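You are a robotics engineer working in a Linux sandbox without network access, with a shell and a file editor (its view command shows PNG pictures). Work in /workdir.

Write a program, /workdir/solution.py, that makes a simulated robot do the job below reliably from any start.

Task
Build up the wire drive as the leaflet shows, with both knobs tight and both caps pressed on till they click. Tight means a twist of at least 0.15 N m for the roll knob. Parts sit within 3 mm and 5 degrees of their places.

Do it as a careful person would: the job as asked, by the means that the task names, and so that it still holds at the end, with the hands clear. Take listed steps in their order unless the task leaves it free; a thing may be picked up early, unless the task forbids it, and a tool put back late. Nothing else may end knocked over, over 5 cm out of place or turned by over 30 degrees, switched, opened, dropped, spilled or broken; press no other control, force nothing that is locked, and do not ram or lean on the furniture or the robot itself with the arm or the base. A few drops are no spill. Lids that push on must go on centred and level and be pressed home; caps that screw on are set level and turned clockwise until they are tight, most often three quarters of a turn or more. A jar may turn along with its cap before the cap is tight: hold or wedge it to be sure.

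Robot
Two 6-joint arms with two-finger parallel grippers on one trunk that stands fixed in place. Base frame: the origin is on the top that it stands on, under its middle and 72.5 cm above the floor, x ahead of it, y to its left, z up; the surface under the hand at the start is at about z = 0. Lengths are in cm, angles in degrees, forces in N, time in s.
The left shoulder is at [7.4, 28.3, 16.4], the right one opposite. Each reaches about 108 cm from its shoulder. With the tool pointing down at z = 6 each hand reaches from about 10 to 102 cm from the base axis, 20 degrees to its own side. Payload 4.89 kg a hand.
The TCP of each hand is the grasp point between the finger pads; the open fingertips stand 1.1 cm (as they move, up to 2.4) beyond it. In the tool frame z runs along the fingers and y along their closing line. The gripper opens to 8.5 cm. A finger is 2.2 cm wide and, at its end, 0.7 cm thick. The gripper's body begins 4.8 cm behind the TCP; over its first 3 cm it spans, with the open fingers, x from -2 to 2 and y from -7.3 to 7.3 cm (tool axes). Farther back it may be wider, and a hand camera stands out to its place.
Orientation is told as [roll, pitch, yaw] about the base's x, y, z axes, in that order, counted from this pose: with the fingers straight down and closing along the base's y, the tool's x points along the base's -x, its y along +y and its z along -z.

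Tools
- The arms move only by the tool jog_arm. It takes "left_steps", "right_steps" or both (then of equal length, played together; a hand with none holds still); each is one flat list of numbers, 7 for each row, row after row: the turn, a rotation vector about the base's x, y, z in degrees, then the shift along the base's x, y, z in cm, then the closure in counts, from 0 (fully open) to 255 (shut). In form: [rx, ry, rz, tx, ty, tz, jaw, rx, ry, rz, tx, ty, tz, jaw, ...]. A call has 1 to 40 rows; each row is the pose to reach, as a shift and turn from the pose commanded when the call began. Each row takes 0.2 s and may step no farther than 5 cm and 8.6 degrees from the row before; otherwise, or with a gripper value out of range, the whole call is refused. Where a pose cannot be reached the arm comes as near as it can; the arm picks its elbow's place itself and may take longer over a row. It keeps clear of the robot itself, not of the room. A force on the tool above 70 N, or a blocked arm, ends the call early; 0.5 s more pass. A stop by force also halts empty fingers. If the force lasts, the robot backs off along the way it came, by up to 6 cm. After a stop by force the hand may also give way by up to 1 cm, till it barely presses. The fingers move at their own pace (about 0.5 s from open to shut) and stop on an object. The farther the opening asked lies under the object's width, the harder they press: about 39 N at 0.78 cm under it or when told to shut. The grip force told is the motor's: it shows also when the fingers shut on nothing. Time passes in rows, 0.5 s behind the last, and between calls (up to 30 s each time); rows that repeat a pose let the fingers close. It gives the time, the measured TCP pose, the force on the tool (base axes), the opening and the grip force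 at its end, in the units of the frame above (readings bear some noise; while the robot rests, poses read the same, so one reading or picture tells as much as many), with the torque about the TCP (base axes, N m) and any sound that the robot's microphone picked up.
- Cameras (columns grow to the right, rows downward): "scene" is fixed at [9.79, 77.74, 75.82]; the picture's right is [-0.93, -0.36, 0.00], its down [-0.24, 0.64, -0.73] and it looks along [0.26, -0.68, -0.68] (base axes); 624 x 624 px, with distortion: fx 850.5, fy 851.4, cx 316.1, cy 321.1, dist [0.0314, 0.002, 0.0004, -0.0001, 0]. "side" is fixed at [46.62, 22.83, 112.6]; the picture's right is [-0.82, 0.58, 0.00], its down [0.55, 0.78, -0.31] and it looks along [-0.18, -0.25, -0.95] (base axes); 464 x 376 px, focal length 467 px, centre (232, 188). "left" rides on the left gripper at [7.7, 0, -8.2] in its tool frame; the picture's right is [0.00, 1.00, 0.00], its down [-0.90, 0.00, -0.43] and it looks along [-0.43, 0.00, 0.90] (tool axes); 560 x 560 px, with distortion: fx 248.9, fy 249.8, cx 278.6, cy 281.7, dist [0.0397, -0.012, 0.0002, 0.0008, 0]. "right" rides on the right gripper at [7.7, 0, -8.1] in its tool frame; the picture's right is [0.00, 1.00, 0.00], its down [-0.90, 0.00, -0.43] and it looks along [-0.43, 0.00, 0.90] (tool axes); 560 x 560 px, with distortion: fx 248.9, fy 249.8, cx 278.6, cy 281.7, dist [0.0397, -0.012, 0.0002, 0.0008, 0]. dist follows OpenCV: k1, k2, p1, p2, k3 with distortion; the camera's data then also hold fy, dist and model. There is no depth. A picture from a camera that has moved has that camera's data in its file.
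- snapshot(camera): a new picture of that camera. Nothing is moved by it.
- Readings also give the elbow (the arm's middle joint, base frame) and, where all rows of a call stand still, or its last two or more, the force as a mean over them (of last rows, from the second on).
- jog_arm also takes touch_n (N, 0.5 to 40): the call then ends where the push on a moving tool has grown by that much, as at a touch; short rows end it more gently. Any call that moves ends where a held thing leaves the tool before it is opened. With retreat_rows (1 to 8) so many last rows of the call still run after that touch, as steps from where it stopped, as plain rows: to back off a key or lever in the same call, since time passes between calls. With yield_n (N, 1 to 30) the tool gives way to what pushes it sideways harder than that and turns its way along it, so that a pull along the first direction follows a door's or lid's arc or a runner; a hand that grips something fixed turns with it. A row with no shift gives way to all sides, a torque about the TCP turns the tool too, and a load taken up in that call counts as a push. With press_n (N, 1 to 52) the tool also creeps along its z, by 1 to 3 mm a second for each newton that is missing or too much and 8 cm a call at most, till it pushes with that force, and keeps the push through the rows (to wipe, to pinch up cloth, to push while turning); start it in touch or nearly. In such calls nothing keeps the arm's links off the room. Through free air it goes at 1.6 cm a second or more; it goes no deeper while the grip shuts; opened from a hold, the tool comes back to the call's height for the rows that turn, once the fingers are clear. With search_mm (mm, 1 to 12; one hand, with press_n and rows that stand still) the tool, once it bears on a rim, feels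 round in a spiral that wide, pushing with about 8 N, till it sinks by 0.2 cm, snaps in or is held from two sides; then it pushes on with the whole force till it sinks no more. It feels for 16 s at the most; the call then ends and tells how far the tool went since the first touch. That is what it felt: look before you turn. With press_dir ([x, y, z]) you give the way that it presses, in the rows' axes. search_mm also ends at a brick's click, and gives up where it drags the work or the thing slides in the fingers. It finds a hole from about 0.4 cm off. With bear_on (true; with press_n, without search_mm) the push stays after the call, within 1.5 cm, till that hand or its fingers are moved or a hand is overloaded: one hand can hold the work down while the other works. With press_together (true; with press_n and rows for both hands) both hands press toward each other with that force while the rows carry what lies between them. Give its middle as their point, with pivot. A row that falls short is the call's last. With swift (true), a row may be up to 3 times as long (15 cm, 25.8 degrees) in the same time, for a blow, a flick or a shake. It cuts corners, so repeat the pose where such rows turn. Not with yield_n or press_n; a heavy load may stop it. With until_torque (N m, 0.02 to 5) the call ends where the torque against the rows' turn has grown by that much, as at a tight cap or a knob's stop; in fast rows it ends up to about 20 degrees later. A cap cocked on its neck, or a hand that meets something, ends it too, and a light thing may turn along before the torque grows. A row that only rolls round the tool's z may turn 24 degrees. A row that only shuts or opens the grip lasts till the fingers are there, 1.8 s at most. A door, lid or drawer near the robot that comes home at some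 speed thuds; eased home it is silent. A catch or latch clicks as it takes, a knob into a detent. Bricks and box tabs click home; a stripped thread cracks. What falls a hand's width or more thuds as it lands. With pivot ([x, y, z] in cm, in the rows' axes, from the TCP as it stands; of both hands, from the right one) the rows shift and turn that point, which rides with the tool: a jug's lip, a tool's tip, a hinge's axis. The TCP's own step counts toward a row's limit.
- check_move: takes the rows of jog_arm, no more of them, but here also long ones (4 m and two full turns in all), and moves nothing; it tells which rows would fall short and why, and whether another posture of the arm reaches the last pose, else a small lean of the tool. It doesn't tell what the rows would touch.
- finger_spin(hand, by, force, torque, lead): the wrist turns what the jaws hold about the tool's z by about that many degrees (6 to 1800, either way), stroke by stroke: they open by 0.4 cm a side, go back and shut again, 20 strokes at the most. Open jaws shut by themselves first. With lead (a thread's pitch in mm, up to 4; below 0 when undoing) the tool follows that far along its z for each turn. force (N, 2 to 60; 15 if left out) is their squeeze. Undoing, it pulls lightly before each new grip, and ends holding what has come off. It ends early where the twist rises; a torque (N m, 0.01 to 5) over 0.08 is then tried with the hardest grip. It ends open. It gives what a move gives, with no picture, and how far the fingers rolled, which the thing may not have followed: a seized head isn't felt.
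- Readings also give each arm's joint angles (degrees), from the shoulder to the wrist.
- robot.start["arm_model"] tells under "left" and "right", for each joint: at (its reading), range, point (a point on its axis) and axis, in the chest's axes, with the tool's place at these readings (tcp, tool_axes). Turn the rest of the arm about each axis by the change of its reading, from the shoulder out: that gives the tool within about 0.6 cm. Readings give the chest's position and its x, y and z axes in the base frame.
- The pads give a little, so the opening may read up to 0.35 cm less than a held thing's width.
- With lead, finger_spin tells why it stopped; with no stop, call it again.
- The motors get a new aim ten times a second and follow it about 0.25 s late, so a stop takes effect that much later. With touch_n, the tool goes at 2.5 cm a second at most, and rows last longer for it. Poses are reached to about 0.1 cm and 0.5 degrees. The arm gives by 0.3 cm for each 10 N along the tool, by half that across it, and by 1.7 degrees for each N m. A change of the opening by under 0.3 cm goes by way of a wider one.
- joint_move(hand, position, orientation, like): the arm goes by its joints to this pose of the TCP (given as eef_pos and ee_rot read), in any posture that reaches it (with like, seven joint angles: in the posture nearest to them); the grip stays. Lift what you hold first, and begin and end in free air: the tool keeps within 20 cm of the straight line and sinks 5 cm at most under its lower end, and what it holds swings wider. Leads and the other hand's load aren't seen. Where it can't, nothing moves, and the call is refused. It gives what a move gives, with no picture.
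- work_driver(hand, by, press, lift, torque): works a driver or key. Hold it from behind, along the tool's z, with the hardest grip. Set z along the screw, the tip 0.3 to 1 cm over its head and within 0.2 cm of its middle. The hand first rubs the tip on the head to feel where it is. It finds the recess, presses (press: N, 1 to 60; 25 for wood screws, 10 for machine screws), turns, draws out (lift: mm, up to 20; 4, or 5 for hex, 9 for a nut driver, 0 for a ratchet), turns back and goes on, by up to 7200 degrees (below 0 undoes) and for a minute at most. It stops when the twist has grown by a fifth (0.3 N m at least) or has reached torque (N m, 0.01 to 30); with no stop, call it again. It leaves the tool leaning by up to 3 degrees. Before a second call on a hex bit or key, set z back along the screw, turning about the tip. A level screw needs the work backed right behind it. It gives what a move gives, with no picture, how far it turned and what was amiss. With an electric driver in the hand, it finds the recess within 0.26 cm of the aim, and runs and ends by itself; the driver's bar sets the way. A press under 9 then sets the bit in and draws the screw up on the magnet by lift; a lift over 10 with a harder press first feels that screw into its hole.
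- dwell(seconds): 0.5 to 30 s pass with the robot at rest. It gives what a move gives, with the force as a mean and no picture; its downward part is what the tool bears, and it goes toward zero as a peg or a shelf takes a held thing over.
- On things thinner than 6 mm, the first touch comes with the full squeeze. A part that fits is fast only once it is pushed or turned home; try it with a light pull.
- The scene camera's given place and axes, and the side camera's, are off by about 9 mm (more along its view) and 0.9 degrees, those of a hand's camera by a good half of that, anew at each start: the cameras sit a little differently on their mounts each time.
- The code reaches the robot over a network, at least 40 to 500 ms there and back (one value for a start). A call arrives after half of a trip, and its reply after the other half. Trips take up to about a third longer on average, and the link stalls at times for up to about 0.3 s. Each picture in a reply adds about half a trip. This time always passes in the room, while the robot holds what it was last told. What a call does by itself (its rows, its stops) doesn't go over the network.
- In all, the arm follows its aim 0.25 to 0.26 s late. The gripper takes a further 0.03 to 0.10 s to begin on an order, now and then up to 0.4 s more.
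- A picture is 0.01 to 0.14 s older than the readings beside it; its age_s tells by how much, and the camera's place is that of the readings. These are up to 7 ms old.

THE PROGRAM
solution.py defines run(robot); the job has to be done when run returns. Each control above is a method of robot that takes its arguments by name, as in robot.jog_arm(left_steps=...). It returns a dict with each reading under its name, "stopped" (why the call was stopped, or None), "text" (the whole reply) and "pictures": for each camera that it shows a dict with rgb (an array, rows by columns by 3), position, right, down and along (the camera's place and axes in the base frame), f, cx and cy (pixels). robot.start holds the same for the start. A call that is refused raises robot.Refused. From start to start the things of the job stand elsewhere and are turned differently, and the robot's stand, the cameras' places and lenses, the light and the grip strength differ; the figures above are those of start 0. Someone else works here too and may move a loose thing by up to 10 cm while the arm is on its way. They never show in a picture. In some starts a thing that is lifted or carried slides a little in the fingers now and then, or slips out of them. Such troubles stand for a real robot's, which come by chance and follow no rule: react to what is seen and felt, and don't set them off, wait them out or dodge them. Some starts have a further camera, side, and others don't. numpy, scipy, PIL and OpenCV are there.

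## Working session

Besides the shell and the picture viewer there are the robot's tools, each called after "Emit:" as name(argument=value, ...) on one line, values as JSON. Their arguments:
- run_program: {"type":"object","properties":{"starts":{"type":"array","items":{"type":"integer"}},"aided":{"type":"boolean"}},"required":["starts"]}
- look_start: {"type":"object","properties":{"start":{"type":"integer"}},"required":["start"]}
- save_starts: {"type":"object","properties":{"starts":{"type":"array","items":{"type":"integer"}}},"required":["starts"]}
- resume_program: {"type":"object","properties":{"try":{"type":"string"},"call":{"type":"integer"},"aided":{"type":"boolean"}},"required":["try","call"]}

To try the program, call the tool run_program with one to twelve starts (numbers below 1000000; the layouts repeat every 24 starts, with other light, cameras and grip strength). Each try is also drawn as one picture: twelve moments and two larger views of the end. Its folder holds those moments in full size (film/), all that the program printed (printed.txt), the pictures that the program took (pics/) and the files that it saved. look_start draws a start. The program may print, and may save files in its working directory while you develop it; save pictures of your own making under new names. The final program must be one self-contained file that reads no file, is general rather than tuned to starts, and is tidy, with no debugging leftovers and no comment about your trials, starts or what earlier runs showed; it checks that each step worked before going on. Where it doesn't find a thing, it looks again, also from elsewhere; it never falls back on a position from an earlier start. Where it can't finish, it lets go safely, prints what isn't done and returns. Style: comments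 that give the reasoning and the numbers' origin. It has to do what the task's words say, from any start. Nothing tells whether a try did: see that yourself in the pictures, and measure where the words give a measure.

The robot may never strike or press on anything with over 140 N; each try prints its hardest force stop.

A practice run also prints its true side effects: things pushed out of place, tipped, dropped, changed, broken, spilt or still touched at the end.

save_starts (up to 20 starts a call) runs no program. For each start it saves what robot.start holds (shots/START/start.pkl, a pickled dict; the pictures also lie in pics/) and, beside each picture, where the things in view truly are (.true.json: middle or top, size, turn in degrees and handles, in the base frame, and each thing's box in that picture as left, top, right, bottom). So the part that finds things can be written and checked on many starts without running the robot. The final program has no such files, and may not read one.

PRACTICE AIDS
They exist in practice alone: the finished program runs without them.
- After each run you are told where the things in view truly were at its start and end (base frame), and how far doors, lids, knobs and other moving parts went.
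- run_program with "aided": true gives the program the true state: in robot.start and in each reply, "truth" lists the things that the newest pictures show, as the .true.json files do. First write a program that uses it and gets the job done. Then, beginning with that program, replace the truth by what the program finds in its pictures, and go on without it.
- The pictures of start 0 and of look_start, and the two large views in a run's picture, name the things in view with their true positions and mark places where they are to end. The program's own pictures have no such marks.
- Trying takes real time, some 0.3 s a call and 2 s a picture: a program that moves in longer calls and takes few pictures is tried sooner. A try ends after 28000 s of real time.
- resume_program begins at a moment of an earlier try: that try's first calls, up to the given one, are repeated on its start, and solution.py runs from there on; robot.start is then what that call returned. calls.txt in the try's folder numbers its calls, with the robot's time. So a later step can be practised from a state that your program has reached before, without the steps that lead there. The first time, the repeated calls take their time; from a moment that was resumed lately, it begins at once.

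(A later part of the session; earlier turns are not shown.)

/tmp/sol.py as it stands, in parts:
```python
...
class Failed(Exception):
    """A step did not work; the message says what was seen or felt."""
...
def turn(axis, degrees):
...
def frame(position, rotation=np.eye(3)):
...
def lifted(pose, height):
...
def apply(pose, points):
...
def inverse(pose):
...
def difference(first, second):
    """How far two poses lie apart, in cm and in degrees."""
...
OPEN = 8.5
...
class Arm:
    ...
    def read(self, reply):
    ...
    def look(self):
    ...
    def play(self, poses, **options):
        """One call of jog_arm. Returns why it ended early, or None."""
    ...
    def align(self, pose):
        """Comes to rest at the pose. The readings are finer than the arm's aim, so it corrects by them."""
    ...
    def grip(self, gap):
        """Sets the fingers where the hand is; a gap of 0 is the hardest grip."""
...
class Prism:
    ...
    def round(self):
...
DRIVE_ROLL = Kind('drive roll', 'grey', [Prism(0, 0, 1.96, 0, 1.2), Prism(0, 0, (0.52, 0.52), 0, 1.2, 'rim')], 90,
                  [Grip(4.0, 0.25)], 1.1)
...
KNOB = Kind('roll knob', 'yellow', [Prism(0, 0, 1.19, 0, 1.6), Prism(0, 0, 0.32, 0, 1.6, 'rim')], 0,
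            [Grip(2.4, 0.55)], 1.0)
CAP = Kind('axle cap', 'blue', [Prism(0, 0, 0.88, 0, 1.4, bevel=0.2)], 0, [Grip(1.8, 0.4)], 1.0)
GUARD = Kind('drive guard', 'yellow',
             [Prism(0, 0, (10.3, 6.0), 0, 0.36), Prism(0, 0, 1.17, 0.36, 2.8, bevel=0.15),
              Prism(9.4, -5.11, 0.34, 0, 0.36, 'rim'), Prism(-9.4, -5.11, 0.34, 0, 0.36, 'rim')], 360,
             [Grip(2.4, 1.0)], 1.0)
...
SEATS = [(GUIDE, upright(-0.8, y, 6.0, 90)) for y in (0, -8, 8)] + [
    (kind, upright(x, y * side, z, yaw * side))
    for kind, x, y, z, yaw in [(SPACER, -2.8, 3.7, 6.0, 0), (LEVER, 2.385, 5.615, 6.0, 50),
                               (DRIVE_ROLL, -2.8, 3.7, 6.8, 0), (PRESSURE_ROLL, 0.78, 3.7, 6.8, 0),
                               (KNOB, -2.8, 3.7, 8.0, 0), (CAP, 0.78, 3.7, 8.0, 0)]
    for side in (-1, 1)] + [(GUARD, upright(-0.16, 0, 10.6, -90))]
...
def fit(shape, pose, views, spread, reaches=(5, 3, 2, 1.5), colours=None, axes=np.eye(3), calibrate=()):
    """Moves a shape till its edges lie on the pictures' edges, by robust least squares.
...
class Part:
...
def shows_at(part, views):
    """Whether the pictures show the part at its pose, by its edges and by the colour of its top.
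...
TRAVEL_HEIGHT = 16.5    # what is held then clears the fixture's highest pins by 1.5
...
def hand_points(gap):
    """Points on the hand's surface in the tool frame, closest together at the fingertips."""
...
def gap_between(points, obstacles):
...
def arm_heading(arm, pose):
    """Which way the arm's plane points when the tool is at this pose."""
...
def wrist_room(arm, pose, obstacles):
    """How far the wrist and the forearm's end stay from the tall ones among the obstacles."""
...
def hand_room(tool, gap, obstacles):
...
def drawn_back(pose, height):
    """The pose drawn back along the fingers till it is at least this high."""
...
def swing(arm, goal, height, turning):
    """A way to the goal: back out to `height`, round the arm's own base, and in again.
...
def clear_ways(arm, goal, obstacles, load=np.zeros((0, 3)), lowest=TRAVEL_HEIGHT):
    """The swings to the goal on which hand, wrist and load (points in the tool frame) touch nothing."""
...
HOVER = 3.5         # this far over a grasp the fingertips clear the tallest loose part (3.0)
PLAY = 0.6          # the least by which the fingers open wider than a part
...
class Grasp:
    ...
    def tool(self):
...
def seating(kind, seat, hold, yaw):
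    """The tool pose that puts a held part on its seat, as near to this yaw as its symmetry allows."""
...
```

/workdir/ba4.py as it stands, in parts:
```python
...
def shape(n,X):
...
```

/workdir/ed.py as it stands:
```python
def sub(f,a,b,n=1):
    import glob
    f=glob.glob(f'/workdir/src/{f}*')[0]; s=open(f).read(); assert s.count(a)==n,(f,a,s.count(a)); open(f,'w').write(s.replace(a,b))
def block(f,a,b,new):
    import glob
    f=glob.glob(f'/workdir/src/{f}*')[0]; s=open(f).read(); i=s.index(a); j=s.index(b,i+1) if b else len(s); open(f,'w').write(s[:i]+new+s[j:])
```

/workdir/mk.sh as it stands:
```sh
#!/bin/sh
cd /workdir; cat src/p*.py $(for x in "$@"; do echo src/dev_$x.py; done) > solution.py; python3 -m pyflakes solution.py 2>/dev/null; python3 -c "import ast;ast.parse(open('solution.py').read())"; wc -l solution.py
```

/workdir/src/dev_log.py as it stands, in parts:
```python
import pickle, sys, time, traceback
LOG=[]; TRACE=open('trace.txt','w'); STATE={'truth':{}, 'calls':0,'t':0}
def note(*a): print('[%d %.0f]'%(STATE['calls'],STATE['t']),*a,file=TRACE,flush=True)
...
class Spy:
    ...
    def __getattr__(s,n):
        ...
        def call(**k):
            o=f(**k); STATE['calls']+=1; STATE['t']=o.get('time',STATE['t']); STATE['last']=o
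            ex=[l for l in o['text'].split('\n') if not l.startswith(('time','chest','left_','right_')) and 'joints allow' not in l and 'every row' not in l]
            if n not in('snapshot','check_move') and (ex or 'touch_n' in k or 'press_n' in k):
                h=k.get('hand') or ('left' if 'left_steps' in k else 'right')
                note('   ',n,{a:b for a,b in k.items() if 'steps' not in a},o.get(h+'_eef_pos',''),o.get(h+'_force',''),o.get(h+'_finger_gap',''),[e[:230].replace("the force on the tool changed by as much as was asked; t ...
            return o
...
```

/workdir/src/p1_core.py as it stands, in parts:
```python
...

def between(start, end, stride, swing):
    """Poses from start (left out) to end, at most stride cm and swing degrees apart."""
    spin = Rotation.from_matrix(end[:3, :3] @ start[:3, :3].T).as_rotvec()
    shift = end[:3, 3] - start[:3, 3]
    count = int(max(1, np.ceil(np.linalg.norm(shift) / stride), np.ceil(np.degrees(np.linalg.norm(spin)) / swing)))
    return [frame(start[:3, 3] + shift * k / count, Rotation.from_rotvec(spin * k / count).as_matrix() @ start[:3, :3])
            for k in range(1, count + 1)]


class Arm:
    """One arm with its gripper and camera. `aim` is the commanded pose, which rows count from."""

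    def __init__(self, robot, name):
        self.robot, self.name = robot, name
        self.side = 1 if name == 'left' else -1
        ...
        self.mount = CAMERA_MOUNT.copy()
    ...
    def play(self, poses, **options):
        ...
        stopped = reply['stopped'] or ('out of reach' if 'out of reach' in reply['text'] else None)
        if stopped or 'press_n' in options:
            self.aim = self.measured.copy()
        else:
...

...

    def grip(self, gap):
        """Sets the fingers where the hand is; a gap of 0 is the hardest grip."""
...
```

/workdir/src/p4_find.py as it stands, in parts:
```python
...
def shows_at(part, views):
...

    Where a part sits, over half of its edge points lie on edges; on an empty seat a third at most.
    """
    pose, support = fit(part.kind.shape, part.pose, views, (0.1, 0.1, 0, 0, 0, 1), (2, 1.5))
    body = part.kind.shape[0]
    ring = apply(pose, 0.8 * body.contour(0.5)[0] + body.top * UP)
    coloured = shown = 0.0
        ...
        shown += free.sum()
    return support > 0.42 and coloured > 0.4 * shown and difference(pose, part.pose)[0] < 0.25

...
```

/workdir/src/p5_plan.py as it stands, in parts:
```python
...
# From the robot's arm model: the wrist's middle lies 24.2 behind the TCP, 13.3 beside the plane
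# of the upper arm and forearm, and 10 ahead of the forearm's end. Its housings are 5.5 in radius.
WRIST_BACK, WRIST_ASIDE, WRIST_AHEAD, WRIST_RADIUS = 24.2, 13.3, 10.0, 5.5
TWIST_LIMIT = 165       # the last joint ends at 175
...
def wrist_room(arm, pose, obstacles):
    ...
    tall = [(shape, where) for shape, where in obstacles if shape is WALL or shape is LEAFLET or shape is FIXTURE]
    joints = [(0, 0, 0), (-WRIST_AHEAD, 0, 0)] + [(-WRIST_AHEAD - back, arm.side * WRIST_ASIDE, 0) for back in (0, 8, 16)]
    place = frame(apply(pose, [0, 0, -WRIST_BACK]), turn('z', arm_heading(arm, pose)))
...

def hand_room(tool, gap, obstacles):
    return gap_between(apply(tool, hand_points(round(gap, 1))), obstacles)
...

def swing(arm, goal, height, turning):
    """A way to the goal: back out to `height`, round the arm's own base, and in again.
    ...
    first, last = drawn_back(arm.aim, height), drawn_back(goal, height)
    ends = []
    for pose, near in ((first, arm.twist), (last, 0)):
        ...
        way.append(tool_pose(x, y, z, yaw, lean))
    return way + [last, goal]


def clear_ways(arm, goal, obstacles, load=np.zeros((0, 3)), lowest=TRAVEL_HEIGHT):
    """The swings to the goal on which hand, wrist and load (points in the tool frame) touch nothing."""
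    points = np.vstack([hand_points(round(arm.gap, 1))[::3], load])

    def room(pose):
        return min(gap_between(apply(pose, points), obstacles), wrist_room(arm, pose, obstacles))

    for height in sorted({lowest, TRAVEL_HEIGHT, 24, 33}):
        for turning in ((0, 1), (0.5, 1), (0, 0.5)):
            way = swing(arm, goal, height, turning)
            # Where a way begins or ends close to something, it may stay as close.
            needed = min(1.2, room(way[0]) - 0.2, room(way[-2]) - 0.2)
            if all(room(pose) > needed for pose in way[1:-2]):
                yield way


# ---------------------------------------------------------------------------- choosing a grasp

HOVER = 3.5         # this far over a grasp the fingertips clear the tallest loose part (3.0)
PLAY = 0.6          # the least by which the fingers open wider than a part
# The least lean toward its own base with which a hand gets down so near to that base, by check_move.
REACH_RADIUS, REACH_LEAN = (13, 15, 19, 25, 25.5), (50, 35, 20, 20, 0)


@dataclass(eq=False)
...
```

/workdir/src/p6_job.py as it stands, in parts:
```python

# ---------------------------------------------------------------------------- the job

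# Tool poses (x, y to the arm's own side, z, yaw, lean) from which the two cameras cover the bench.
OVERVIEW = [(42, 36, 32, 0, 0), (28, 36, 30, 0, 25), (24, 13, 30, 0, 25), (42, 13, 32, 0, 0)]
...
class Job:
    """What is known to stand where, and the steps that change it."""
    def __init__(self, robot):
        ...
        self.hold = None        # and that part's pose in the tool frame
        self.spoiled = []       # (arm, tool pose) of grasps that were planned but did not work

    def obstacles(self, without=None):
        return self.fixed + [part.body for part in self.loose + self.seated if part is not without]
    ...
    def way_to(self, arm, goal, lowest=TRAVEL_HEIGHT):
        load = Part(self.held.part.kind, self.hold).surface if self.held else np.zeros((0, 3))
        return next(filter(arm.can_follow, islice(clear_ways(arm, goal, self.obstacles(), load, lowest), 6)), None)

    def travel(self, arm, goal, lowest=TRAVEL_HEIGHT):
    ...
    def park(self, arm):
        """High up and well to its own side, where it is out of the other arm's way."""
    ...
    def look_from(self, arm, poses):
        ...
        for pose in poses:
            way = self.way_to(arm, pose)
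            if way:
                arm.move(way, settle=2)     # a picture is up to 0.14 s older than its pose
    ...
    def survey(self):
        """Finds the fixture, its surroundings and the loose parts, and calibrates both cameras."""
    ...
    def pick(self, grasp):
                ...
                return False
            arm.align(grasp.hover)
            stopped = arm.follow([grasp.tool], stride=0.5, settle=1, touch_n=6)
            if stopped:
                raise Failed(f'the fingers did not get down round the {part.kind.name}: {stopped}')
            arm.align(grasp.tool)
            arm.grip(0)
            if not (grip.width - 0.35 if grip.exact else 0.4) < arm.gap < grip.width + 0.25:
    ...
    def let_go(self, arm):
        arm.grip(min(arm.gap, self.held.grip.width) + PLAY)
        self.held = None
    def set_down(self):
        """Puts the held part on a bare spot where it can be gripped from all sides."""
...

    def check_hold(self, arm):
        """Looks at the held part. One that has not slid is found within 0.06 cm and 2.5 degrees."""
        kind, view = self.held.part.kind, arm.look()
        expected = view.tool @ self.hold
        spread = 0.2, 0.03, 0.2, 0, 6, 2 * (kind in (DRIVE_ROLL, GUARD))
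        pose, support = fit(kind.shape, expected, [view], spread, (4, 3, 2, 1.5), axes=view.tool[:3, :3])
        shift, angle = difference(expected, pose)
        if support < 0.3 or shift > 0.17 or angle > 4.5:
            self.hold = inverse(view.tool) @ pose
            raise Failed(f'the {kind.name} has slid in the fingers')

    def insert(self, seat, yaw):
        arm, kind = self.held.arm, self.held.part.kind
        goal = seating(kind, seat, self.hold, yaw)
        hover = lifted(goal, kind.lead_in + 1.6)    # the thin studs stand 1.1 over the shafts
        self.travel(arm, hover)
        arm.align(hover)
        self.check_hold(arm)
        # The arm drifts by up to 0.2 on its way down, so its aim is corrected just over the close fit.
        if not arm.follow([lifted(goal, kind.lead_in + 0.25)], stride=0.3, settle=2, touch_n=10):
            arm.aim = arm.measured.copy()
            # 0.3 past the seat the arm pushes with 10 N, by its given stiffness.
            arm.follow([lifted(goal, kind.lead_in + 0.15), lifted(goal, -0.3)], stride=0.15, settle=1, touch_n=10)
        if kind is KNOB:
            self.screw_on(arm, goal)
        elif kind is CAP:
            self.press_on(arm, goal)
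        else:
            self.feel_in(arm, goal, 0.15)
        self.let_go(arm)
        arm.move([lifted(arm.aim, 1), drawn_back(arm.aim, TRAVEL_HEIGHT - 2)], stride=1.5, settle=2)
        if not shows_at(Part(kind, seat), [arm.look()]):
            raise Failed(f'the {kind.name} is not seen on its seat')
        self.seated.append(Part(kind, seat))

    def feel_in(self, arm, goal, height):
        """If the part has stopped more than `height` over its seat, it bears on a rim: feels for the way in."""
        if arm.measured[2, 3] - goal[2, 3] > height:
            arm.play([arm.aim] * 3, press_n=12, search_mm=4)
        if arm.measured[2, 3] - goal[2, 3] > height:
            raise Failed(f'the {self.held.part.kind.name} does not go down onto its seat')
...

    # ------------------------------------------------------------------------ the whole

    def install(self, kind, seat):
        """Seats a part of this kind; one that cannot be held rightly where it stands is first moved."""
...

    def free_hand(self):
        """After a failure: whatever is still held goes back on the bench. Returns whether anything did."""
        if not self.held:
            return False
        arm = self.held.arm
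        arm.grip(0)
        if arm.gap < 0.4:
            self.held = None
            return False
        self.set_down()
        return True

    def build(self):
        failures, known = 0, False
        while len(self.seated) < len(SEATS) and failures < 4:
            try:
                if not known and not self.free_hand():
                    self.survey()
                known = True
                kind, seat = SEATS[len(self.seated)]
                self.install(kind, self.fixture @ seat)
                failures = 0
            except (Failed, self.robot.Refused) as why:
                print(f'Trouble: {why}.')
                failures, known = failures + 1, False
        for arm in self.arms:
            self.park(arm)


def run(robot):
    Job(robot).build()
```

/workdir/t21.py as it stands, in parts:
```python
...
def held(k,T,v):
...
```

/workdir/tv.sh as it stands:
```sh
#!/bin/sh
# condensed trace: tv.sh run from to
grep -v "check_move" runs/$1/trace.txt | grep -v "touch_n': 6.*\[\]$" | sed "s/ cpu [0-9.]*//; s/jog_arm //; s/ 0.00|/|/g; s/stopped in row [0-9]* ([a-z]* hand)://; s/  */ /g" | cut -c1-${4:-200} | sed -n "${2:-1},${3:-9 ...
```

View /workdir/start0/pics/000_scene.png

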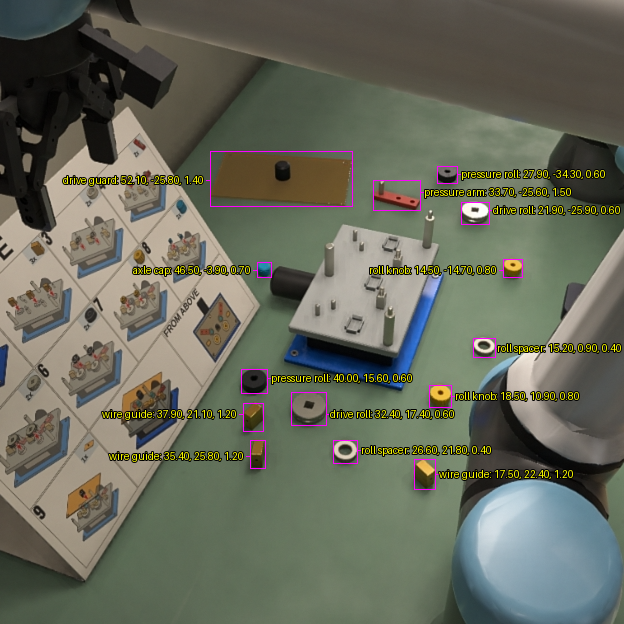

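```bash
cd /workdir && ls runs runs/016_start45 | head -80; cat dl.py; cat t15.py; cat src/dev_acc.py src/dev_stop.py; nproc; free -g
```

```text
runs:
003_start0
004_start0
005_start0
006_start0
007_start0
008_start0
009_start1
010_start1
010_start10
010_start11
010_start14
010_start15
010_start16
010_start21
010_start22
010_start3
010_start5
010_start6
010_start9
011_start0
012_start0
013_start0
014_start0
014_start1
014_start16
014_start2
015_start12
015_start13
015_start17
015_start18
015_start19
015_start20
015_start23
015_start4
015_start7
015_start8
016_start25
016_start26
016_start30
016_start32
016_start35
016_start39
016_start40
016_start45
017_start35

runs/016_start45:
calls.txt
film
film.png
log.pkl
pics
printed.txt
solution.py
trace.txt
import pickle,glob,cv2,numpy as np,importlib.util,subprocess,os,sys
import warnings; warnings.simplefilter('ignore')
from montage import montage
from truthlib import truth
np.set_printoptions(suppress=True,linewidth=200,precision=2)
src=''.join(open(f).read() for f in sorted(glob.glob('/workdir/src/p*.py')))
open('/tmp/sol.py','w').write(src); sys.path.insert(0,'/tmp'); import sol as S
class FakeArm:
    def __init__(s,name): s.name=name; s.mount=S.CAMERA_MOUNT.copy(); s.side=1 if name=='left' else -1; s.base=np.array([6,42.*s.side])
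def load(run):
    L=pickle.load(open(glob.glob(f'/workdir/runs/{run}'+('' if '_' in run else '_*')+'/log.pkl')[0],'rb')); A={n:FakeArm(n) for n in('left','right')}; V=[]
    for l in L:
        a=A[l['hand']]
        if 'tool' not in l:
            r=l['read']; h=l['hand']; l['tool']=S.frame(r[h+'_eef_pos'],S.Rotation.from_euler('xyz',r[h+'_ee_rot'],degrees=True).as_matrix()@S.FINGERS_DOWN); l['gap']=r[h+'_finger_gap']
        a.measured=l['tool']; a.gap=l['gap']; v=S.View(l['pic'],a); v.log=l; v.tag=l.get('tag'); V.append(v)
    return V,A
def sethue(V,A):
    for a in A.values():
        vs=[v for v in V if v.arm is a][:4]
        if vs: a.bench_hue=S.bench_hue(vs)
def draw(v,items,zoom=2,crop=None,wire=False):
    im=cv2.resize(np.ascontiguousarray(v.rgb[:,:,::-1]).astype(np.uint8),None,fx=zoom,fy=zoom,interpolation=cv2.INTER_CUBIC)
    for shape,pose in items:
        if wire:
            P=np.vstack([p.contour(.3)[0]+[p.x,p.y,z] for p in shape for z in(p.foot,p.top)]); P=S.apply(pose,P); miss=np.zeros(len(P))
        else:
            E=S.outline(v,shape,pose); P=E[:,0]
            if not len(P): continue
            miss,_=S.match_edges(v,E,2)
        for u,m in zip(v.project(P),miss):
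            if abs(u).max()<2000: cv2.circle(im,tuple(((u+.5)*zoom).astype(int)),1,(255,0,255) if abs(m)<.7 else (0,0,255),-1)
    if crop is not None:
        x0,y0,x1,y1=[int(c*zoom) for c in crop]; im=cv2.copyMakeBorder(im,400,400,400,400,0)[y0+400:y1+400,x0+400:x1+400]
    return im
def tr(V):
    T={}
    for v in V:
        for t in v.log.get('truth') or []: T[tuple(t['centre'])]=t
    return [t for t in T.values() if 'leaf' not in t['name']]
BASES=[(S.ARM_FOOT,S.frame([6,42*s,0])) for s in(1,-1)]
def loadcal(run):
    V,A=load(run); sethue(V,A); F,M=pickle.load(open(glob.glob(f'runs/{run}*/cal.pkl')[0] if '_' not in run else f'runs/{run}/cal.pkl','rb'))
    for k in A: A[k].mount=M[k]
    return V,A,F
def crop(v,p,r=3.5,size=110,layer=False):
    u=v.project(np.array([p]))[0]; k=r*249/np.linalg.norm(v.eye-p)
    if not(0<u[0]<560 and 0<u[1]<420): return None
    src=v.rgb[:,:,::-1] if not layer else v.layer(S.colour_layers)@np.array([[200,200,200],[0,220,255],[0,0,255],[255,120,0]],np.float32)
    M=np.array([[size/2/k,0,size/2-u[0]*size/2/k],[0,size/2/k,size/2-u[1]*size/2/k]])
    return cv2.warpAffine(np.ascontiguousarray(src),M,(size,size),flags=cv2.INTER_CUBIC).clip(0,255).astype(np.uint8)
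KN={k.name:k for k in S.KINDS}
def loadj(run):
    L=pickle.load(open(glob.glob(f'/workdir/runs/{run}'+('' if '_' in run else '_*')+'/log.pkl')[0],'rb')); A={n:FakeArm(n) for n in('left','right')}; V=[]
    for l in L:
        a=A[l['hand']]; a.measured=l['tool']; a.gap=l['gap']; a.mount=l['mount']
        if l['hue'] is not None: a.bench_hue=l['hue']
        l['pic']['rgb']=cv2.imdecode(l['pic']['rgb'],1); v=S.View(l['pic'],a); v.log=l; v.tag=l['tag']; V.append(v)
    return V,A
def fixedj(V):
    W=[v for v in V if v.tag=='look_from'][:8]; F=[v.log['fixture'] for v in V if v.log['fixture'] is not None][0]
    for a in {v.arm.name:v.arm for v in V}.values(): a.mount=([v for v in V if v.arm is a and v.log['fixture'] is not None] or [v for v in V if v.arm is a])[0].log['mount']
    return [(S.TRUNK,np.eye(4))]+BASES+S.find_surroundings(W)+[(S.FIXTURE,F)],F
from dl import *
import t8,time
L=pickle.load(open('layouts.pkl','rb'))
def job(n):
    A={k:FakeArm(k) for k in('left','right')}
    for k in A: A[k].aim=S.tool_pose(42,59*A[k].side,36,0); A[k].gap=8.5; A[k].twist=0
    J=S.Job.__new__(S.Job); J.arms=list(A.values()); J.own_body=[(S.TRUNK,np.eye(4))]+BASES; F=L[n]['F']; J.fixed=J.own_body+[(getattr(S,k),p) for k,p in L[n]['sur']]+[(S.FIXTURE,F)]; J.fixture=F
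    J.loose=[S.Part(KN[k],p) for k,p in L[n]['parts']]; J.seated=[]; J.held=None; J.reaches=lambda a,t:True; J.spoiled=[]; J.unsure=[]
    return J
if __name__=='__main__':
  for n in map(int,sys.argv[1:]):
    J=job(n); o=[]
    for kind,seat in S.SEATS:
        seat=J.fixture@seat; p=J.plan_direct(kind,seat)
        if p:
            g=p[0]
            if g.room<.4: o.append('tight '+t8.G(g))
        else:
            g=J.plan_fetch(kind); o.append('FETCH '+(t8.G(g) if g else 'NONE '+kind.name+str([(p.pose[:2,3]-J.fixture[:2,3]).round(1) for p in J.loose if p.kind is kind])))
        if g: J.loose.remove(g.part)
        else: J.loose.remove([p for p in J.loose if p.kind is kind][0])
        J.seated.append(S.Part(kind,seat))
    print(n,J.fixture[:2,3],*['\n    '+x for x in o],flush=True)
def _b(s):
    out=open('acc.txt','w')
    for arm,yaw,xy in ((s.arms[1],60,(28,-18.7)),(s.arms[0],-75,(28,-3.7))):
        s.use(arm); base=tool_pose(*xy,19,yaw); s.travel(arm,base)
        def go(tag,d,**k):
            arm.follow([frame(d)@base],**k); e=arm.measured[:3,3]-arm.aim[:3,3]; r=Rotation.from_matrix(arm.measured[:3,:3]@arm.aim[:3,:3].T).as_rotvec(degrees=True)
            print(tag,np.round(d,2),'err',e.round(2),'rot',r.round(2),file=out)
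        for i in range(3): go('same',[0,0,0],settle=1)
        for i in range(1,7): go('down',[0,0,-.3*i],settle=2)
        for i in range(2): go('same',[0,0,-1.8],settle=1)
        for i in range(5,-1,-1): go('up',[0,0,-.3*i],settle=2)
        for i in range(1,5): go('side',[0,.04*i,0],settle=1)
        for i in range(3):
            go('long down',[0,0,-1.5],stride=.3,settle=2,touch_n=10); go('back',[0,0,0],settle=2)
Job.build=_b
def _b(s): s.survey()
Job.build=_b
2
               total        used        free      shared  buff/cache   available
Mem:               3           0           3           0           0           3
Swap:              0           0           0
```

```bash
cd /workdir && for r in 25 26 32 35; do echo == $r; ./tv.sh 016_start$r 1 999 230 | grep -n -B7 -m1 "FAILED" | cut -c1-260; done; echo; grep -h "search_mm" runs/016*/trace.txt | cut -c1-420 | head -14
```

```text
== 25
67-[301 433] {'touch_n': 10} [28.04, -3.69, 10.63] [-0.8, -0.2, -1.2] 4.02 []
68-[302 436] {'touch_n': 10} [28.07, -3.65, 9.27] [-0.3, -1.2, 5.9] 4.02 []
69-[305 440] shows_at sup 0.64 diff 0.03 0.0
70-[305 440] insert SEATED 8
71-[305 440] plan_direct none
72-[306 440] plan_fetch right drive roll (42.31 -3.64|4.4 0.0) w4.0 tool(43.17 -4.90 2.32|-55.6 60.0) room 0.64
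73-[308 445] {} [52.6, -19.31, 16.66] [0.3, 0.5, -0.1] 5.32 ['the right wrist leant on something, up to 88 N', 'stops so far: 1', ' the arm was blocked (hand on something outside); the commanded pose is now the measured one']
74:[308 445] pick FAILED the right arm did not get through: the arm was blocked (hand on something outside); the commanded pose is now the measured one
== 26
128-[558 936] pick True (35.83 11.55|90.2 0.0) gap 2.36
129-[565 944] look 75 held err(tool) [-0.07 0.02 0.02] yaw 0 tilt 0
130-[565 944] check_hold sup 0.60 diff 0.04 0.3
131-[566 946] {'touch_n': 10} [32.98, -1.3, 12.18] [-0.3, 0.2, -0.6] 2.36 []
132-[567 948] {'touch_n': 10} [32.97, -1.28, 11.47] [-0.6, 0.6, 0.4] 2.36 [' touch']
133-[568 1017] finger_spin {'hand': 'left', 'by': 1440, 'force': 20, 'torque': 0.25, 'lead': 1.0} [33.02, -1.3, 11.15] [-0.1, 0.7, 0.2] 3.55 ['fingers rolled: 1200.0', 'strokes: 8']
134-[569 1089] finger_spin {'hand': 'left', 'by': 1440, 'force': 20, 'torque': 0.25, 'lead': 1.0} [33.0, -1.27, 11.11] [-0.4, -0.6, 0.8] 3.55 ['fingers rolled: 980.0', 'strokes: 8', 'stopped: the twist at the wrist rose to the torque 
135:[570 1090] insert FAILED the roll knob did not get tight on its seat: the twist at the wrist rose to the torque asked for
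== 32
30-[166 234] {'touch_n': 10} [32.99, 1.27, 10.66] [0.1, 0.0, 0.5] 2.54 []
31-[167 238] {'touch_n': 10} [32.94, 1.38, 8.5] [-2.0, -0.7, 7.1] 2.54 []
32-[170 242] shows_at sup 0.66 diff 0.03 0.0
33-[170 242] insert SEATED 4
34-[170 242] plan_direct none
35-[173 248] plan_fetch right roll spacer (47.19 0.43|79.2 0.0) w2.6 tool(48.11 -0.93 2.32|-55.8 60.0) room 0.81
36-[175 255] {} [57.31, -17.29, 17.2] [0.1, -0.2, 0.4] 4.0 ['the right wrist leant on something, up to 62 N', 'hardest press of base, trunk or arm so far: 58 N', 'stops so far: 1', ' the arm was blocked (hand on something outside); t
37:[175 255] pick FAILED the right arm did not get through: the arm was blocked (hand on something outside); the commanded pose is now the measured one
== 35
26-[146 232] plan_direct right roll spacer (48.91 -22.35|90.1 0.0) w2.6 tool(48.91 -22.35 2.55|30.1 0.0) room 1.10 yaw 60
27-[160 253] pick True (48.87 -22.46|90.1 0.0) gap 2.61
28-[167 262] look 26 held err(tool) [-0.06 -0.04 -0.05] yaw 0 tilt 0
29-[167 262] check_hold sup 0.73 diff 0.06 2.2
30-[168 265] {'touch_n': 10} [27.84, -18.84, 10.73] [0.0, 0.0, 0.3] 2.61 []
31-[169 267] {'touch_n': 10} [28.05, -18.49, 10.4] [-0.3, 0.0, 1.4] 2.61 [' touch']
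32-[170 271] {'press_n': 12, 'search_mm': 4} [27.96, -18.67, 9.64] [0.7, 0.3, 0.3] 2.61 ['the right tool went since the first touch: [-0.07, -0.16, -0.73]', ' it sank and bears again, or is held from two sides; the commanded pose is 
33:[170 271] insert FAILED the roll spacer does not go down onto its seat

[468 698]     jog_arm {'press_n': 12, 'search_mm': 4} [31.66, 3.54, 9.34] [-0.1, 1.0, 1.2] 2.91 ['the right tool went since the first touch: [0.12, -0.25, -0.02]', 'stops so far: 1', 'stopped in row 3 (right hand): it sank and bears again, or is held from two sides; the commanded pose is now the measured one']
[534 758]     jog_arm {'press_n': 12, 'search_mm': 4} [32.92, -8.75, 11.53] [0.7, 1.3, -0.4] 2.41 ['the right tool went since the first touch: [-0.14, -0.15, -0.44]', 'stopped in row 3 (right hand): it sank and bears again, or is held from two sides; the commanded pose is now the measured one']
[314 446]     jog_arm {'press_n': 12, 'search_mm': 4} [32.98, -13.71, 9.23] [0.3, 0.5, 0.4] 4.02 ['the left tool went since the first touch: [-0.04, 0.02, -0.73]', 'stopped in row 3 (left hand): it sank and bears again, or is held from two sides; the commanded pose is now the measured one']
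[306 455]     jog_arm {'press_n': 12, 'search_mm': 4} [38.4, -0.9, 8.61] [-1.1, -0.3, 0.8] 1.78 ['the right tool went since the first touch: [-0.65, 0.75, -1.51]', 'hardest press of base, trunk or arm so far: 58 N', 'stops so far: 1', 'stopped in row 3 (right hand): it sank and bears again, or is held from two sides; the commanded pose is now the measured one']
[170 271]     jog_arm {'press_n': 12, 'search_mm': 4} [27.96, -18.67, 9.64] [0.7, 0.3, 0.3] 2.61 ['the right tool went since the first touch: [-0.07, -0.16, -0.73]', 'stopped in row 3 (right hand): it sank and bears again, or is held from two sides; the commanded pose is now the measured one']
[398 548]     jog_arm {'press_n': 12, 'search_mm': 4} [31.5, -3.52, 9.35] [0.5, -0.3, -0.1] 3.01 ['the left tool went since the first touch: [-0.03, 0.25, 0.0]', 'stopped in row 3 (left hand): it sank and bears again, or is held from two sides; the commanded pose is now the measured one']
```

```bash
cd /workdir && rm -rf src_bak2 && cp -r src src_bak2 && cat > /tmp/e.py <<'EOF'
from ed import *
# ---- p1
block('p1','def between(start, end','class Arm:','''def blend(start, end, share):
    spin = Rotation.from_matrix(end[:3, :3] @ start[:3, :3].T).as_rotvec()
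    return frame(start[:3, 3] + share * (end - start)[:3, 3], Rotation.from_rotvec(share * spin).as_matrix() @ start[:3, :3])


def between(start, end, stride):
    """Poses from start (left out) to end, at most stride cm and 8 degrees apart."""
    count = int(np.ceil(max(np.divide(difference(start, end), (stride, 8)).max(), 1)))
    return [blend(start, end, k / count) for k in range(1, count + 1)]


''')
block('p1','        if stopped or \'press_n\' in options:','    def grip(self','''        if stopped and 'touch_n' in options:        # the aim stays on the rows' line, as far along as the tool got
            self.aim = min(between(self.aim, poses[-1], 0.02), key=lambda pose: np.linalg.norm((pose - self.measured)[:3, 3]))
        else:
            self.aim = self.measured.copy() if stopped or 'press_n' in options else poses[-1]
        return stopped

    def follow(self, way, stride=3.5, settle=0, **options):
        """Goes through the poses in short rows, and holds the last for `settle` rows more."""
        poses = [self.aim]
        for pose in way:
            if not np.allclose(pose, poses[-1], atol=0.01) or len(poses) == 1 and pose is way[-1]:
                poses += between(poses[-1], pose, stride)
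        poses = poses[1:] + poses[-1:] * settle
        for first in range(0, len(poses), 40):
            stopped = self.play(poses[first:first + 40], **options)
            if stopped:
                return stopped
        return None

    def move(self, way, **options):
        """Follows a way through free air; to be stopped on it is a failure."""
        stopped = self.follow(way, **options)
        if stopped:
            raise Failed(f'the {self.name} arm did not get through: {stopped}')
        # Each move misses by some 0.07 at random, so only a share of the miss is put down to the aim.
        self.aim = blend(self.aim, self.measured, 0.3)

    def spin(self, by, **options):
        """Turns what the fingers hold, stroke by stroke. Returns how far they rolled and why they stopped."""
        reply = self.read(self.robot.finger_spin(hand=self.name, by=by, **options))
        self.aim = self.measured.copy()
        return reply['fingers rolled'], reply['stopped']

''')
# ---- p4
block('p4','    Where a part sits, over half','    body = part.kind.shape[0]\n    ring','''    Where a part sits, over 0.55 of its edge points lie on edges; on an empty seat under 0.4, but
    for a guide's pocket, which only the colour tells from the guide.
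    """
    pose, support = fit(part.kind.shape, part.pose, views, (0.12, 0.12, 0, 0, 0, 1.5), (3.5, 2.5, 2, 1.5))
''')
sub('p4','support > 0.42 and coloured > 0.4 * shown and difference(pose, part.pose)[0] < 0.25','support > 0.47 and coloured > 0.4 * shown and difference(pose, part.pose)[0] < 0.4')
# ---- p5
sub('p5','''and 10 ahead of the forearm's end. Its housings are 5.5 in radius.
WRIST_BACK, WRIST_ASIDE, WRIST_AHEAD, WRIST_RADIUS = 24.2, 13.3, 10.0, 5.5''','''and 10 from the axis of the forearm's end. Its housings are 6 in radius.
WRIST_BACK, WRIST_ASIDE, WRIST_AHEAD, WRIST_RADIUS = 24.2, 13.3, 10.0, 6.0''')
block('p5','    joints = [(0, 0, 0)','def hand_room','''    ahead, across, _ = turn('z', arm_heading(arm, pose)).T
    back, middle = np.cross(across, pose[:3, 2]), apply(pose, [0, 0, -WRIST_BACK])
    second = middle + WRIST_AHEAD * back / np.linalg.norm(back)
    forearm = [second + arm.side * WRIST_ASIDE * across - length * ahead for length in (0, 8, 16)]
    return gap_between(np.array([middle, second] + forearm), tall) - WRIST_RADIUS if tall else np.inf


''')
block('p5','def swing(arm','    ends = []','''def swing(arm, first, last, turning):
    """A way from one high pose to another, round the arm's own base.

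    Going round keeps the hand out of the ring near the base that it cannot reach. The twist goes
    straight from one value to the other, so the last joint never passes its end; `turning`
    gives the part of the way (from, to) in which it does so.
    """
''')
sub('p5','return way + [last, goal]','return way + [last]')
block('p5','def clear_ways','\n\n# ----------------------------------------------------------------------------','''def clear_ways(arm, goal, obstacles, load=np.zeros((0, 3)), lowest=TRAVEL_HEIGHT):
    """Ways up, across and down to the goal on which hand, wrist and load (points in the tool frame) touch nothing."""
    points = np.vstack([hand_points(round(arm.gap, 1))[::3], load])

    def room(pose):
        return np.minimum([gap_between(apply(pose, points), obstacles), wrist_room(arm, pose, obstacles)], 1.4)

    def free(poses, *ends):
        """Where a stretch begins or ends close to something, it may stay about as close."""
        needed = np.min([room(end) for end in ends], 0) - 0.2
        return all(np.all(room(pose) > needed) for pose in poses)

    def exits(pose, height):
        """A leaning hand leaves along its fingers or straight up."""
        ways = [drawn_back(pose, height), lifted(pose, max(height - pose[2, 3], 0))]
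        ways = ways[:1] if difference(*ways)[0] < 2 else ways
        return [end for end in ways if free(between(pose, end, 2), pose)]

    for height in sorted({lowest, TRAVEL_HEIGHT, 24, 33}):
        for turning, first, last in product([(0, 1), (0.5, 1), (0, 0.5)], exits(arm.aim, height), exits(goal, height)):
            way = swing(arm, first, last, turning)
            if free(way[1:-1], first, last):
                yield way + [goal]
''')
# ---- p6
sub('p6','''        self.spoiled = []       # (arm, tool pose) of grasps that were planned but did not work
''','''        self.spoiled = []       # (arm, tool pose) of grasps that were planned but did not work
        self.failures = 0       # at the seat in hand
''')
sub('p6','load, lowest), 6)), None)','load, lowest), 10)), None)')
sub('p6','''            way = self.way_to(arm, pose)
            if way:''','''            room = min(hand_room(pose, OPEN, self.obstacles()), wrist_room(arm, pose, self.obstacles()))
            way = room > 1.5 and self.way_to(arm, pose)
            if way:''')
sub('p6','            arm.align(grasp.hover)\n','            arm.move([grasp.hover])\n')
sub('p6','            arm.align(grasp.tool)\n','')
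block('p6','    def check_hold','    # ------------------------------------------------------------------------ the whole','''    def check_hold(self, arm):
        """Looks at the held part. One that has not slid is found within 0.06 cm and 2.5 degrees."""
        kind, view = self.held.part.kind, arm.look()
        expected = view.tool @ self.hold
        spread = 0.2, 0.03, 0.2, 0, 6, 2 * (kind in (DRIVE_ROLL, GUARD))
        pose, support = fit(kind.shape, expected, [view], spread, (4, 3, 2, 1.5), axes=view.tool[:3, :3])
        shift, angle = difference(expected, pose)
        # A long slide only shows as a poor fit. So may glare, hence a fresh grip is judged more mildly.
        if support < (0.35 if self.failures else 0.53) or shift > 0.17 or angle > 4.5:
            self.hold = inverse(view.tool) @ pose
            raise Failed(f'the {kind.name} has slid in the fingers')

    def insert(self, seat, yaw):
        arm, kind = self.held.arm, self.held.part.kind
        goal = seating(kind, seat, self.hold, yaw)
        self.travel(arm, lifted(goal, kind.lead_in + 1.6))      # the thin studs stand 1.1 over the shafts
        self.check_hold(arm)
        self.lower(arm, goal)
        if kind is KNOB:
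            self.screw_on(arm, goal)
        self.let_go(arm)
        arm.move([lifted(arm.aim, 1), drawn_back(arm.aim, TRAVEL_HEIGHT - 2)], stride=1.5, settle=2)
        # The twist and the click have vouched for knobs and caps.
        if kind not in (KNOB, CAP) and not shows_at(Part(kind, seat), [arm.look()]):
            raise Failed(f'the {kind.name} is not seen on its seat')
        self.seated.append(Part(kind, seat))

    def lower(self, arm, goal):
        """Brings the held part down onto its seat: a knob onto its thread, a cap till it clicks."""
        kind = self.held.part.kind

        def height():
            return arm.measured[2, 3] - goal[2, 3]

        def home():
            if arm.gap < self.held.grip.width - 0.5:
                raise Failed(f'the {kind.name} has left the fingers')
            if kind is CAP:
                return 'snap' in arm.reply['text']
            return height() < (0.8 if kind is KNOB else 0.2) and np.hypot(*(arm.measured - goal)[:2, 3]) < 0.4

        for _ in range(3):
            # 0.3 past the seat the arm pushes with 10 N, by its given stiffness.
            arm.follow([lifted(goal, -0.3)], stride=0.15, settle=1, touch_n=10)
            if not home() and height() > kind.lead_in - 0.3:    # it bears on a rim
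                arm.play([arm.aim] * 3, press_n=12, search_mm=3)
            if not home() and height() < kind.lead_in - 0.3:    # it is in, but binds; at 27 N it would slide in the fingers
                arm.play([arm.aim] * 6, press_n=22 if kind is CAP else 14)
            if home():
                return
            if arm.follow([lifted(arm.aim, kind.lead_in + 0.4 - height())], stride=0.3, touch_n=15):
                break
            arm.move([lifted(goal, kind.lead_in + 0.4)])
        raise Failed(f'the {kind.name} does not go home')

    def screw_on(self, arm, goal):
        """The thread is 0.6 long at a pitch of 1 mm: some 2150 degrees, of which a call turns about 1000."""
        turned = 0
        for _ in range(4):
            rolled, stopped = arm.spin(1440, force=20, torque=0.25, lead=1.0)
            turned += rolled
            if stopped:
                break
        if 'rose to the torque' in arm.reply['text'] and (turned > 1500 or arm.measured[2, 3] - goal[2, 3] < 0.3):
            return
        # It is cocked or has not taken: it comes off again, so that it can be set on afresh.
        arm.spin(-min(turned + 360, 1800), force=20, torque=0.5, lead=-1.0)
        raise Failed(f'the roll knob did not get tight on its seat ({stopped})')

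''')
block('p6','    def free_hand',None,'''    def free_hand(self):
        """After a failure: whatever is still held goes back on the bench. Returns whether anything did."""
        if not self.held:
            return False
        arm = self.held.arm
        arm.grip(0)
        # It may still be on a shaft, so it is drawn straight up; if it sticks, it is left there.
        if arm.gap < 0.4 or arm.follow([lifted(arm.aim, HOVER)], stride=0.4, touch_n=15):
            self.let_go(arm)
            arm.move([lifted(arm.aim, HOVER)], stride=1.5)
            return False
        self.set_down()
        return True

    def build(self):
        known = False
        while len(self.seated) < len(SEATS) and self.failures < 4:
            try:
                if not known and not self.free_hand():
                    self.survey()
                known = True
                kind, seat = SEATS[len(self.seated)]
                self.install(kind, self.fixture @ seat)
                self.failures = 0
            except (Failed, self.robot.Refused) as why:
                print(f'Trouble: {why}.')
                self.failures, known = self.failures + 1, False

    def withdraw(self):
        """Leaves the hands empty and clear of the work, whatever has gone before."""
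        for step in (self.free_hand, self.put_down_here, lambda: self.park(self.arms[0]), lambda: self.park(self.arms[1])):
            try:
                step()
            except (Failed, self.robot.Refused) as why:
                print(f'Trouble: {why}.')

    def put_down_here(self):
        """The last resort for a part that is still held: straight down till it touches."""
        if self.held:
            arm = self.held.arm
            arm.follow([lifted(arm.aim, -arm.aim[2, 3])], stride=0.5, touch_n=5)
            self.let_go(arm)
            arm.move([lifted(arm.aim, HOVER)], stride=1.5)


def run(robot):
    job = Job(robot)
    job.build()
    job.withdraw()
    left = [kind.name for kind, _ in SEATS[len(job.seated):]]
    print('Not done, still to be put in: ' + ', '.join(left) if left else 'The wire drive is built up.')
''')
sub('p6','''        arm.grip(min(arm.gap, self.held.grip.width) + PLAY)''','''        arm.grip(self.held.grip.width + PLAY)''')
sub('dev_log',"and 'joints allow' not in l and 'every row' not in l]","and 'joints allow' not in l and 'every row' not in l and ('so far' not in l or l not in STATE['seen'])]; STATE['seen']|=set(ex)\n            if n=='finger_spin' and 'fingers rolled' not in o:\n                note('KEYS',list(o)); o['fingers rolled']=float([l for l in ex if 'rolled' in l][0].split(':')[1])\n            if n=='finger_spin': note('   spin stopped=',o['stopped'])")
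sub('dev_log',"STATE={'truth':{},","STATE={'seen':set(),'truth':{},")
EOF
python3 /tmp/e.py && ./mk.sh log && grep -h snap runs/016*/trace.txt | grep -v search| cut -c1-200 | head -8; grep -h "pick True" runs/01[56]*/trace.txt | grep -v "gap [1-4]\.[0-9]* cpu" | head; python3 - <<'EOF'
import re
s=open('/workdir/src/p6_job.py').read()
print([m for m in re.findall(r'.*align.*',s)])
EOF
```

```text
1496 solution.py
[489 975]     jog_arm {'touch_n': 10} [36.56, -13.72, 10.83] [-1.1, 0.8, 7.4] 1.78 ['heard: snap']
[519 1021]     jog_arm {'touch_n': 10} [36.46, -6.33, 10.89] [-1.7, -1.4, 7.2] 1.8 ['heard: snap']
[519 986]     jog_arm {'touch_n': 10} [31.51, -3.74, 10.87] [-2.2, 2.6, 8.9] 1.77 ['heard: snap']
[568 1051]     jog_arm {'touch_n': 10} [31.58, 3.67, 10.81] [-1.3, -1.9, 9.2] 1.74 ['heard: snap']
[594 1187]     jog_arm {'touch_n': 10} [36.62, -23.65, 10.78] [-0.5, 0.2, 1.7] 1.77 ['heard: snap', 'stopped in row 12 (right hand): touch']
[622 1227]     jog_arm {'touch_n': 10} [36.57, -16.25, 10.77] [-2.0, -1.0, 8.4] 1.78 ['heard: snap']
[282 392] pick True (26.03 31.53 0.00|-120.3 0.0) gap 0.80 cpu 0.1
[312 482] pick True (25.38 -32.48 0.00|-17.4 0.0) gap 0.78 cpu 0.1
[99 144] pick True (9.78 -27.16 0.00|145.0 0.0) gap 0.00 cpu 0.1
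[]
```

```bash
cd /workdir && grep -l "gap 0.00" runs/01[56]*/trace.txt; ./tv.sh 016_start45 1 40 330; sed -n 95,104p runs/016_start45/calls.txt | cut -c1-200
```

```text
runs/016_start45/trace.txt
[54 72] survey F(30.76 -15.01|0.0 0.0) 16 loose [('arm', 21, 2, 0.81), ('roll', 24, 17, 0.9), ('cap', 33, 12, 0.64), ('guide', 34, 5, 0.81), ('roll', 42, 9, 0.79), ('knob', 43, 2, 0.75), ('spacer', 43, -5, 0.82), ('spacer', 15, 0, 0.86), ('guide', 10, -27, 0.84), ('roll', 16, -13, 0.83), ('guide', 44, -11, 0.91), ('knob', 21, -4
[56 72] plan_direct left wire guide (34.24 5.33|58.5 0.0) w2.0 tool(34.24 5.33 3.30|-31.5 0.0) room 3.63 yaw 0
[70 98] pick True (34.15 5.32|59.2 0.0) gap 1.98
[77 107] look 17 held err(tool) [-0.03 -0.02 -0.03] yaw -0 tilt 1
[77 107] check_hold sup 0.92 diff 0.01 0.9
[78 109] {'touch_n': 10} [30.03, -15.0, 10.11] [0.2, 0.2, -0.5] 1.98 []
[79 112] {'touch_n': 10} [29.95, -14.99, 9.26] [1.9, 2.9, 7.2] 1.98 []
[82 115] shows_at sup 0.77 diff 0.04 0.1
[82 115] insert SEATED 1
[82 115] plan_direct none
[85 123] plan_fetch right wire guide (9.83 -27.20|144.3 0.0) w2.0 tool(10.24 -26.63 3.50|54.3 35.0) room 5.16
[99 144] pick True (9.78 -27.16|145.0 0.0) gap 0.00
[102 145] {} [10.24, -26.55, 7.2] [-0.4, 0.2, -0.3] 0.0 [' the held thing left the tool; the commanded pose is now the measured one']
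[102 145] set_down FAILED the right arm did not get through: the held thing left the tool; the commanded pose is now the measured one
[157 220] survey F(30.76 -15.01|0.0 0.0) 17 loose [('arm', 21, 2, 0.81), ('roll', 24, 17, 0.88), ('cap', 33, 12, 0.61), ('roll', 42, 9, 0.83), ('spacer', 43, -5, 0.86), ('knob', 43, 2, 0.77), ('cap', 66, 52, 0.58), ('spacer', 15, 0, 0.75), ('guide', 12, -28, 0.5), ('roll', 16, -13, 0.79), ('guide', 44, -11, 0.9), ('cap', 66, 50,
[157 220] plan_direct none
[160 234] plan_fetch right wire guide (43.62 -11.10|110.3 0.0) w2.3 tool(43.62 -11.10 2.99|-114.7 0.0) room 0.87
[174 253] pick True (43.59 -11.08|109.8 0.0) gap 2.21
[178 262] {'touch_n': 5} [53.95, -47.87, 2.96] [0.1, 0.4, 0.6] 2.21 [' touch']
[180 265] set_down (53.92 -47.90|60.2 0.0)
[182 265] plan_direct right wire guide (53.92 -47.90|60.2 0.0) w2.0 tool(53.92 -47.90 3.30|-29.8 0.0) room 5.89 yaw 0
[196 286] pick True (53.85 -47.90|59.4 0.0) gap 2.01
[203 294] look 38 held err(tool) [-0.04 0.04 -0.01] yaw 0 tilt 0
[203 294] check_hold sup 0.99 diff 0.02 0.9
[204 297] {'touch_n': 10} [29.96, -22.95, 10.17] [1.2, 0.1, -0.2] 2.01 []
[205 299] {'touch_n': 10} [29.97, -23.04, 9.3] [0.5, 0.9, 0.8] 2.01 [' touch']
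[208 302] shows_at sup 0.91 diff 0.04 0.0
[208 302] insert SEATED 2
[208 302] plan_direct none
[209 302] plan_fetch right wire guide (11.71 -28.20|149.0 0.0) w2.0 tool(12.07 -27.61 3.50|59.0 35.0) room 3.78
[212 307] pick False (11.71 -28.20|149.0 0.0) gap 3.42
[212 307] plan_direct none
[213 307] plan_fetch right wire guide (11.47 -28.03|148.8 0.0) w2.0 tool(11.83 -27.43 3.50|58.8 35.0) room 3.94
[227 325] pick FAILED the fingers shut to 2.41 cm on the wire guide
[281 398] survey F(30.76 -15.01|0.0 0.0) 15 loose [('arm', 21, 2, 0.75), ('roll', 24, 17, 0.88), ('cap', 33, 12, 0.61), ('roll', 42, 9, 0.85), ('spacer', 43, -5, 0.86), ('knob', 43, 2, 0.78), ('cap', 66, 52, 0.61), ('spacer', 15, 0, 0.82), ('guide', 11, -28, 0.52), ('roll', 16, -13, 0.85), ('guard', 49, -34, 0.83), ('knob', 21, 
[281 398] plan_direct none
[284 411] plan_fetch right wire guide (11.33 -27.93|148.2 0.0) w2.0 tool(12.02 -26.82 3.29|58.2 50.0) room 2.17
[287 417] pick False (11.33 -27.93|148.2 0.0) gap 3.47
[341 491] survey F(30.76 -15.01|0.0 0.0) 14 loose [('arm', 21, 2, 0.82), ('roll', 24, 17, 0.81), ('cap', 33, 12, 0.65), ('roll', 42, 9, 0.8), ('spacer', 43, -5, 0.82), ('knob', 43, 2, 0.74), ('spacer', 15, 0, 0.78), ('guide', 11, -28, 0.51), ('roll', 16, -13, 0.85), ('guard', 49, -34, 0.82), ('knob', 21, -44, 0.79), ('roll', 29,
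[341 491] plan_direct none
95 138.8 s jog_arm
96 139.8 s jog_arm
97 140.8 s jog_arm
98 142.1 s jog_arm
99 143.6 s jog_arm
100 144.0 s check_move
101 144.2 s check_move
102 145.0 s jog_arm
103 146.0 s jog_arm
104 146.2 s check_move
```

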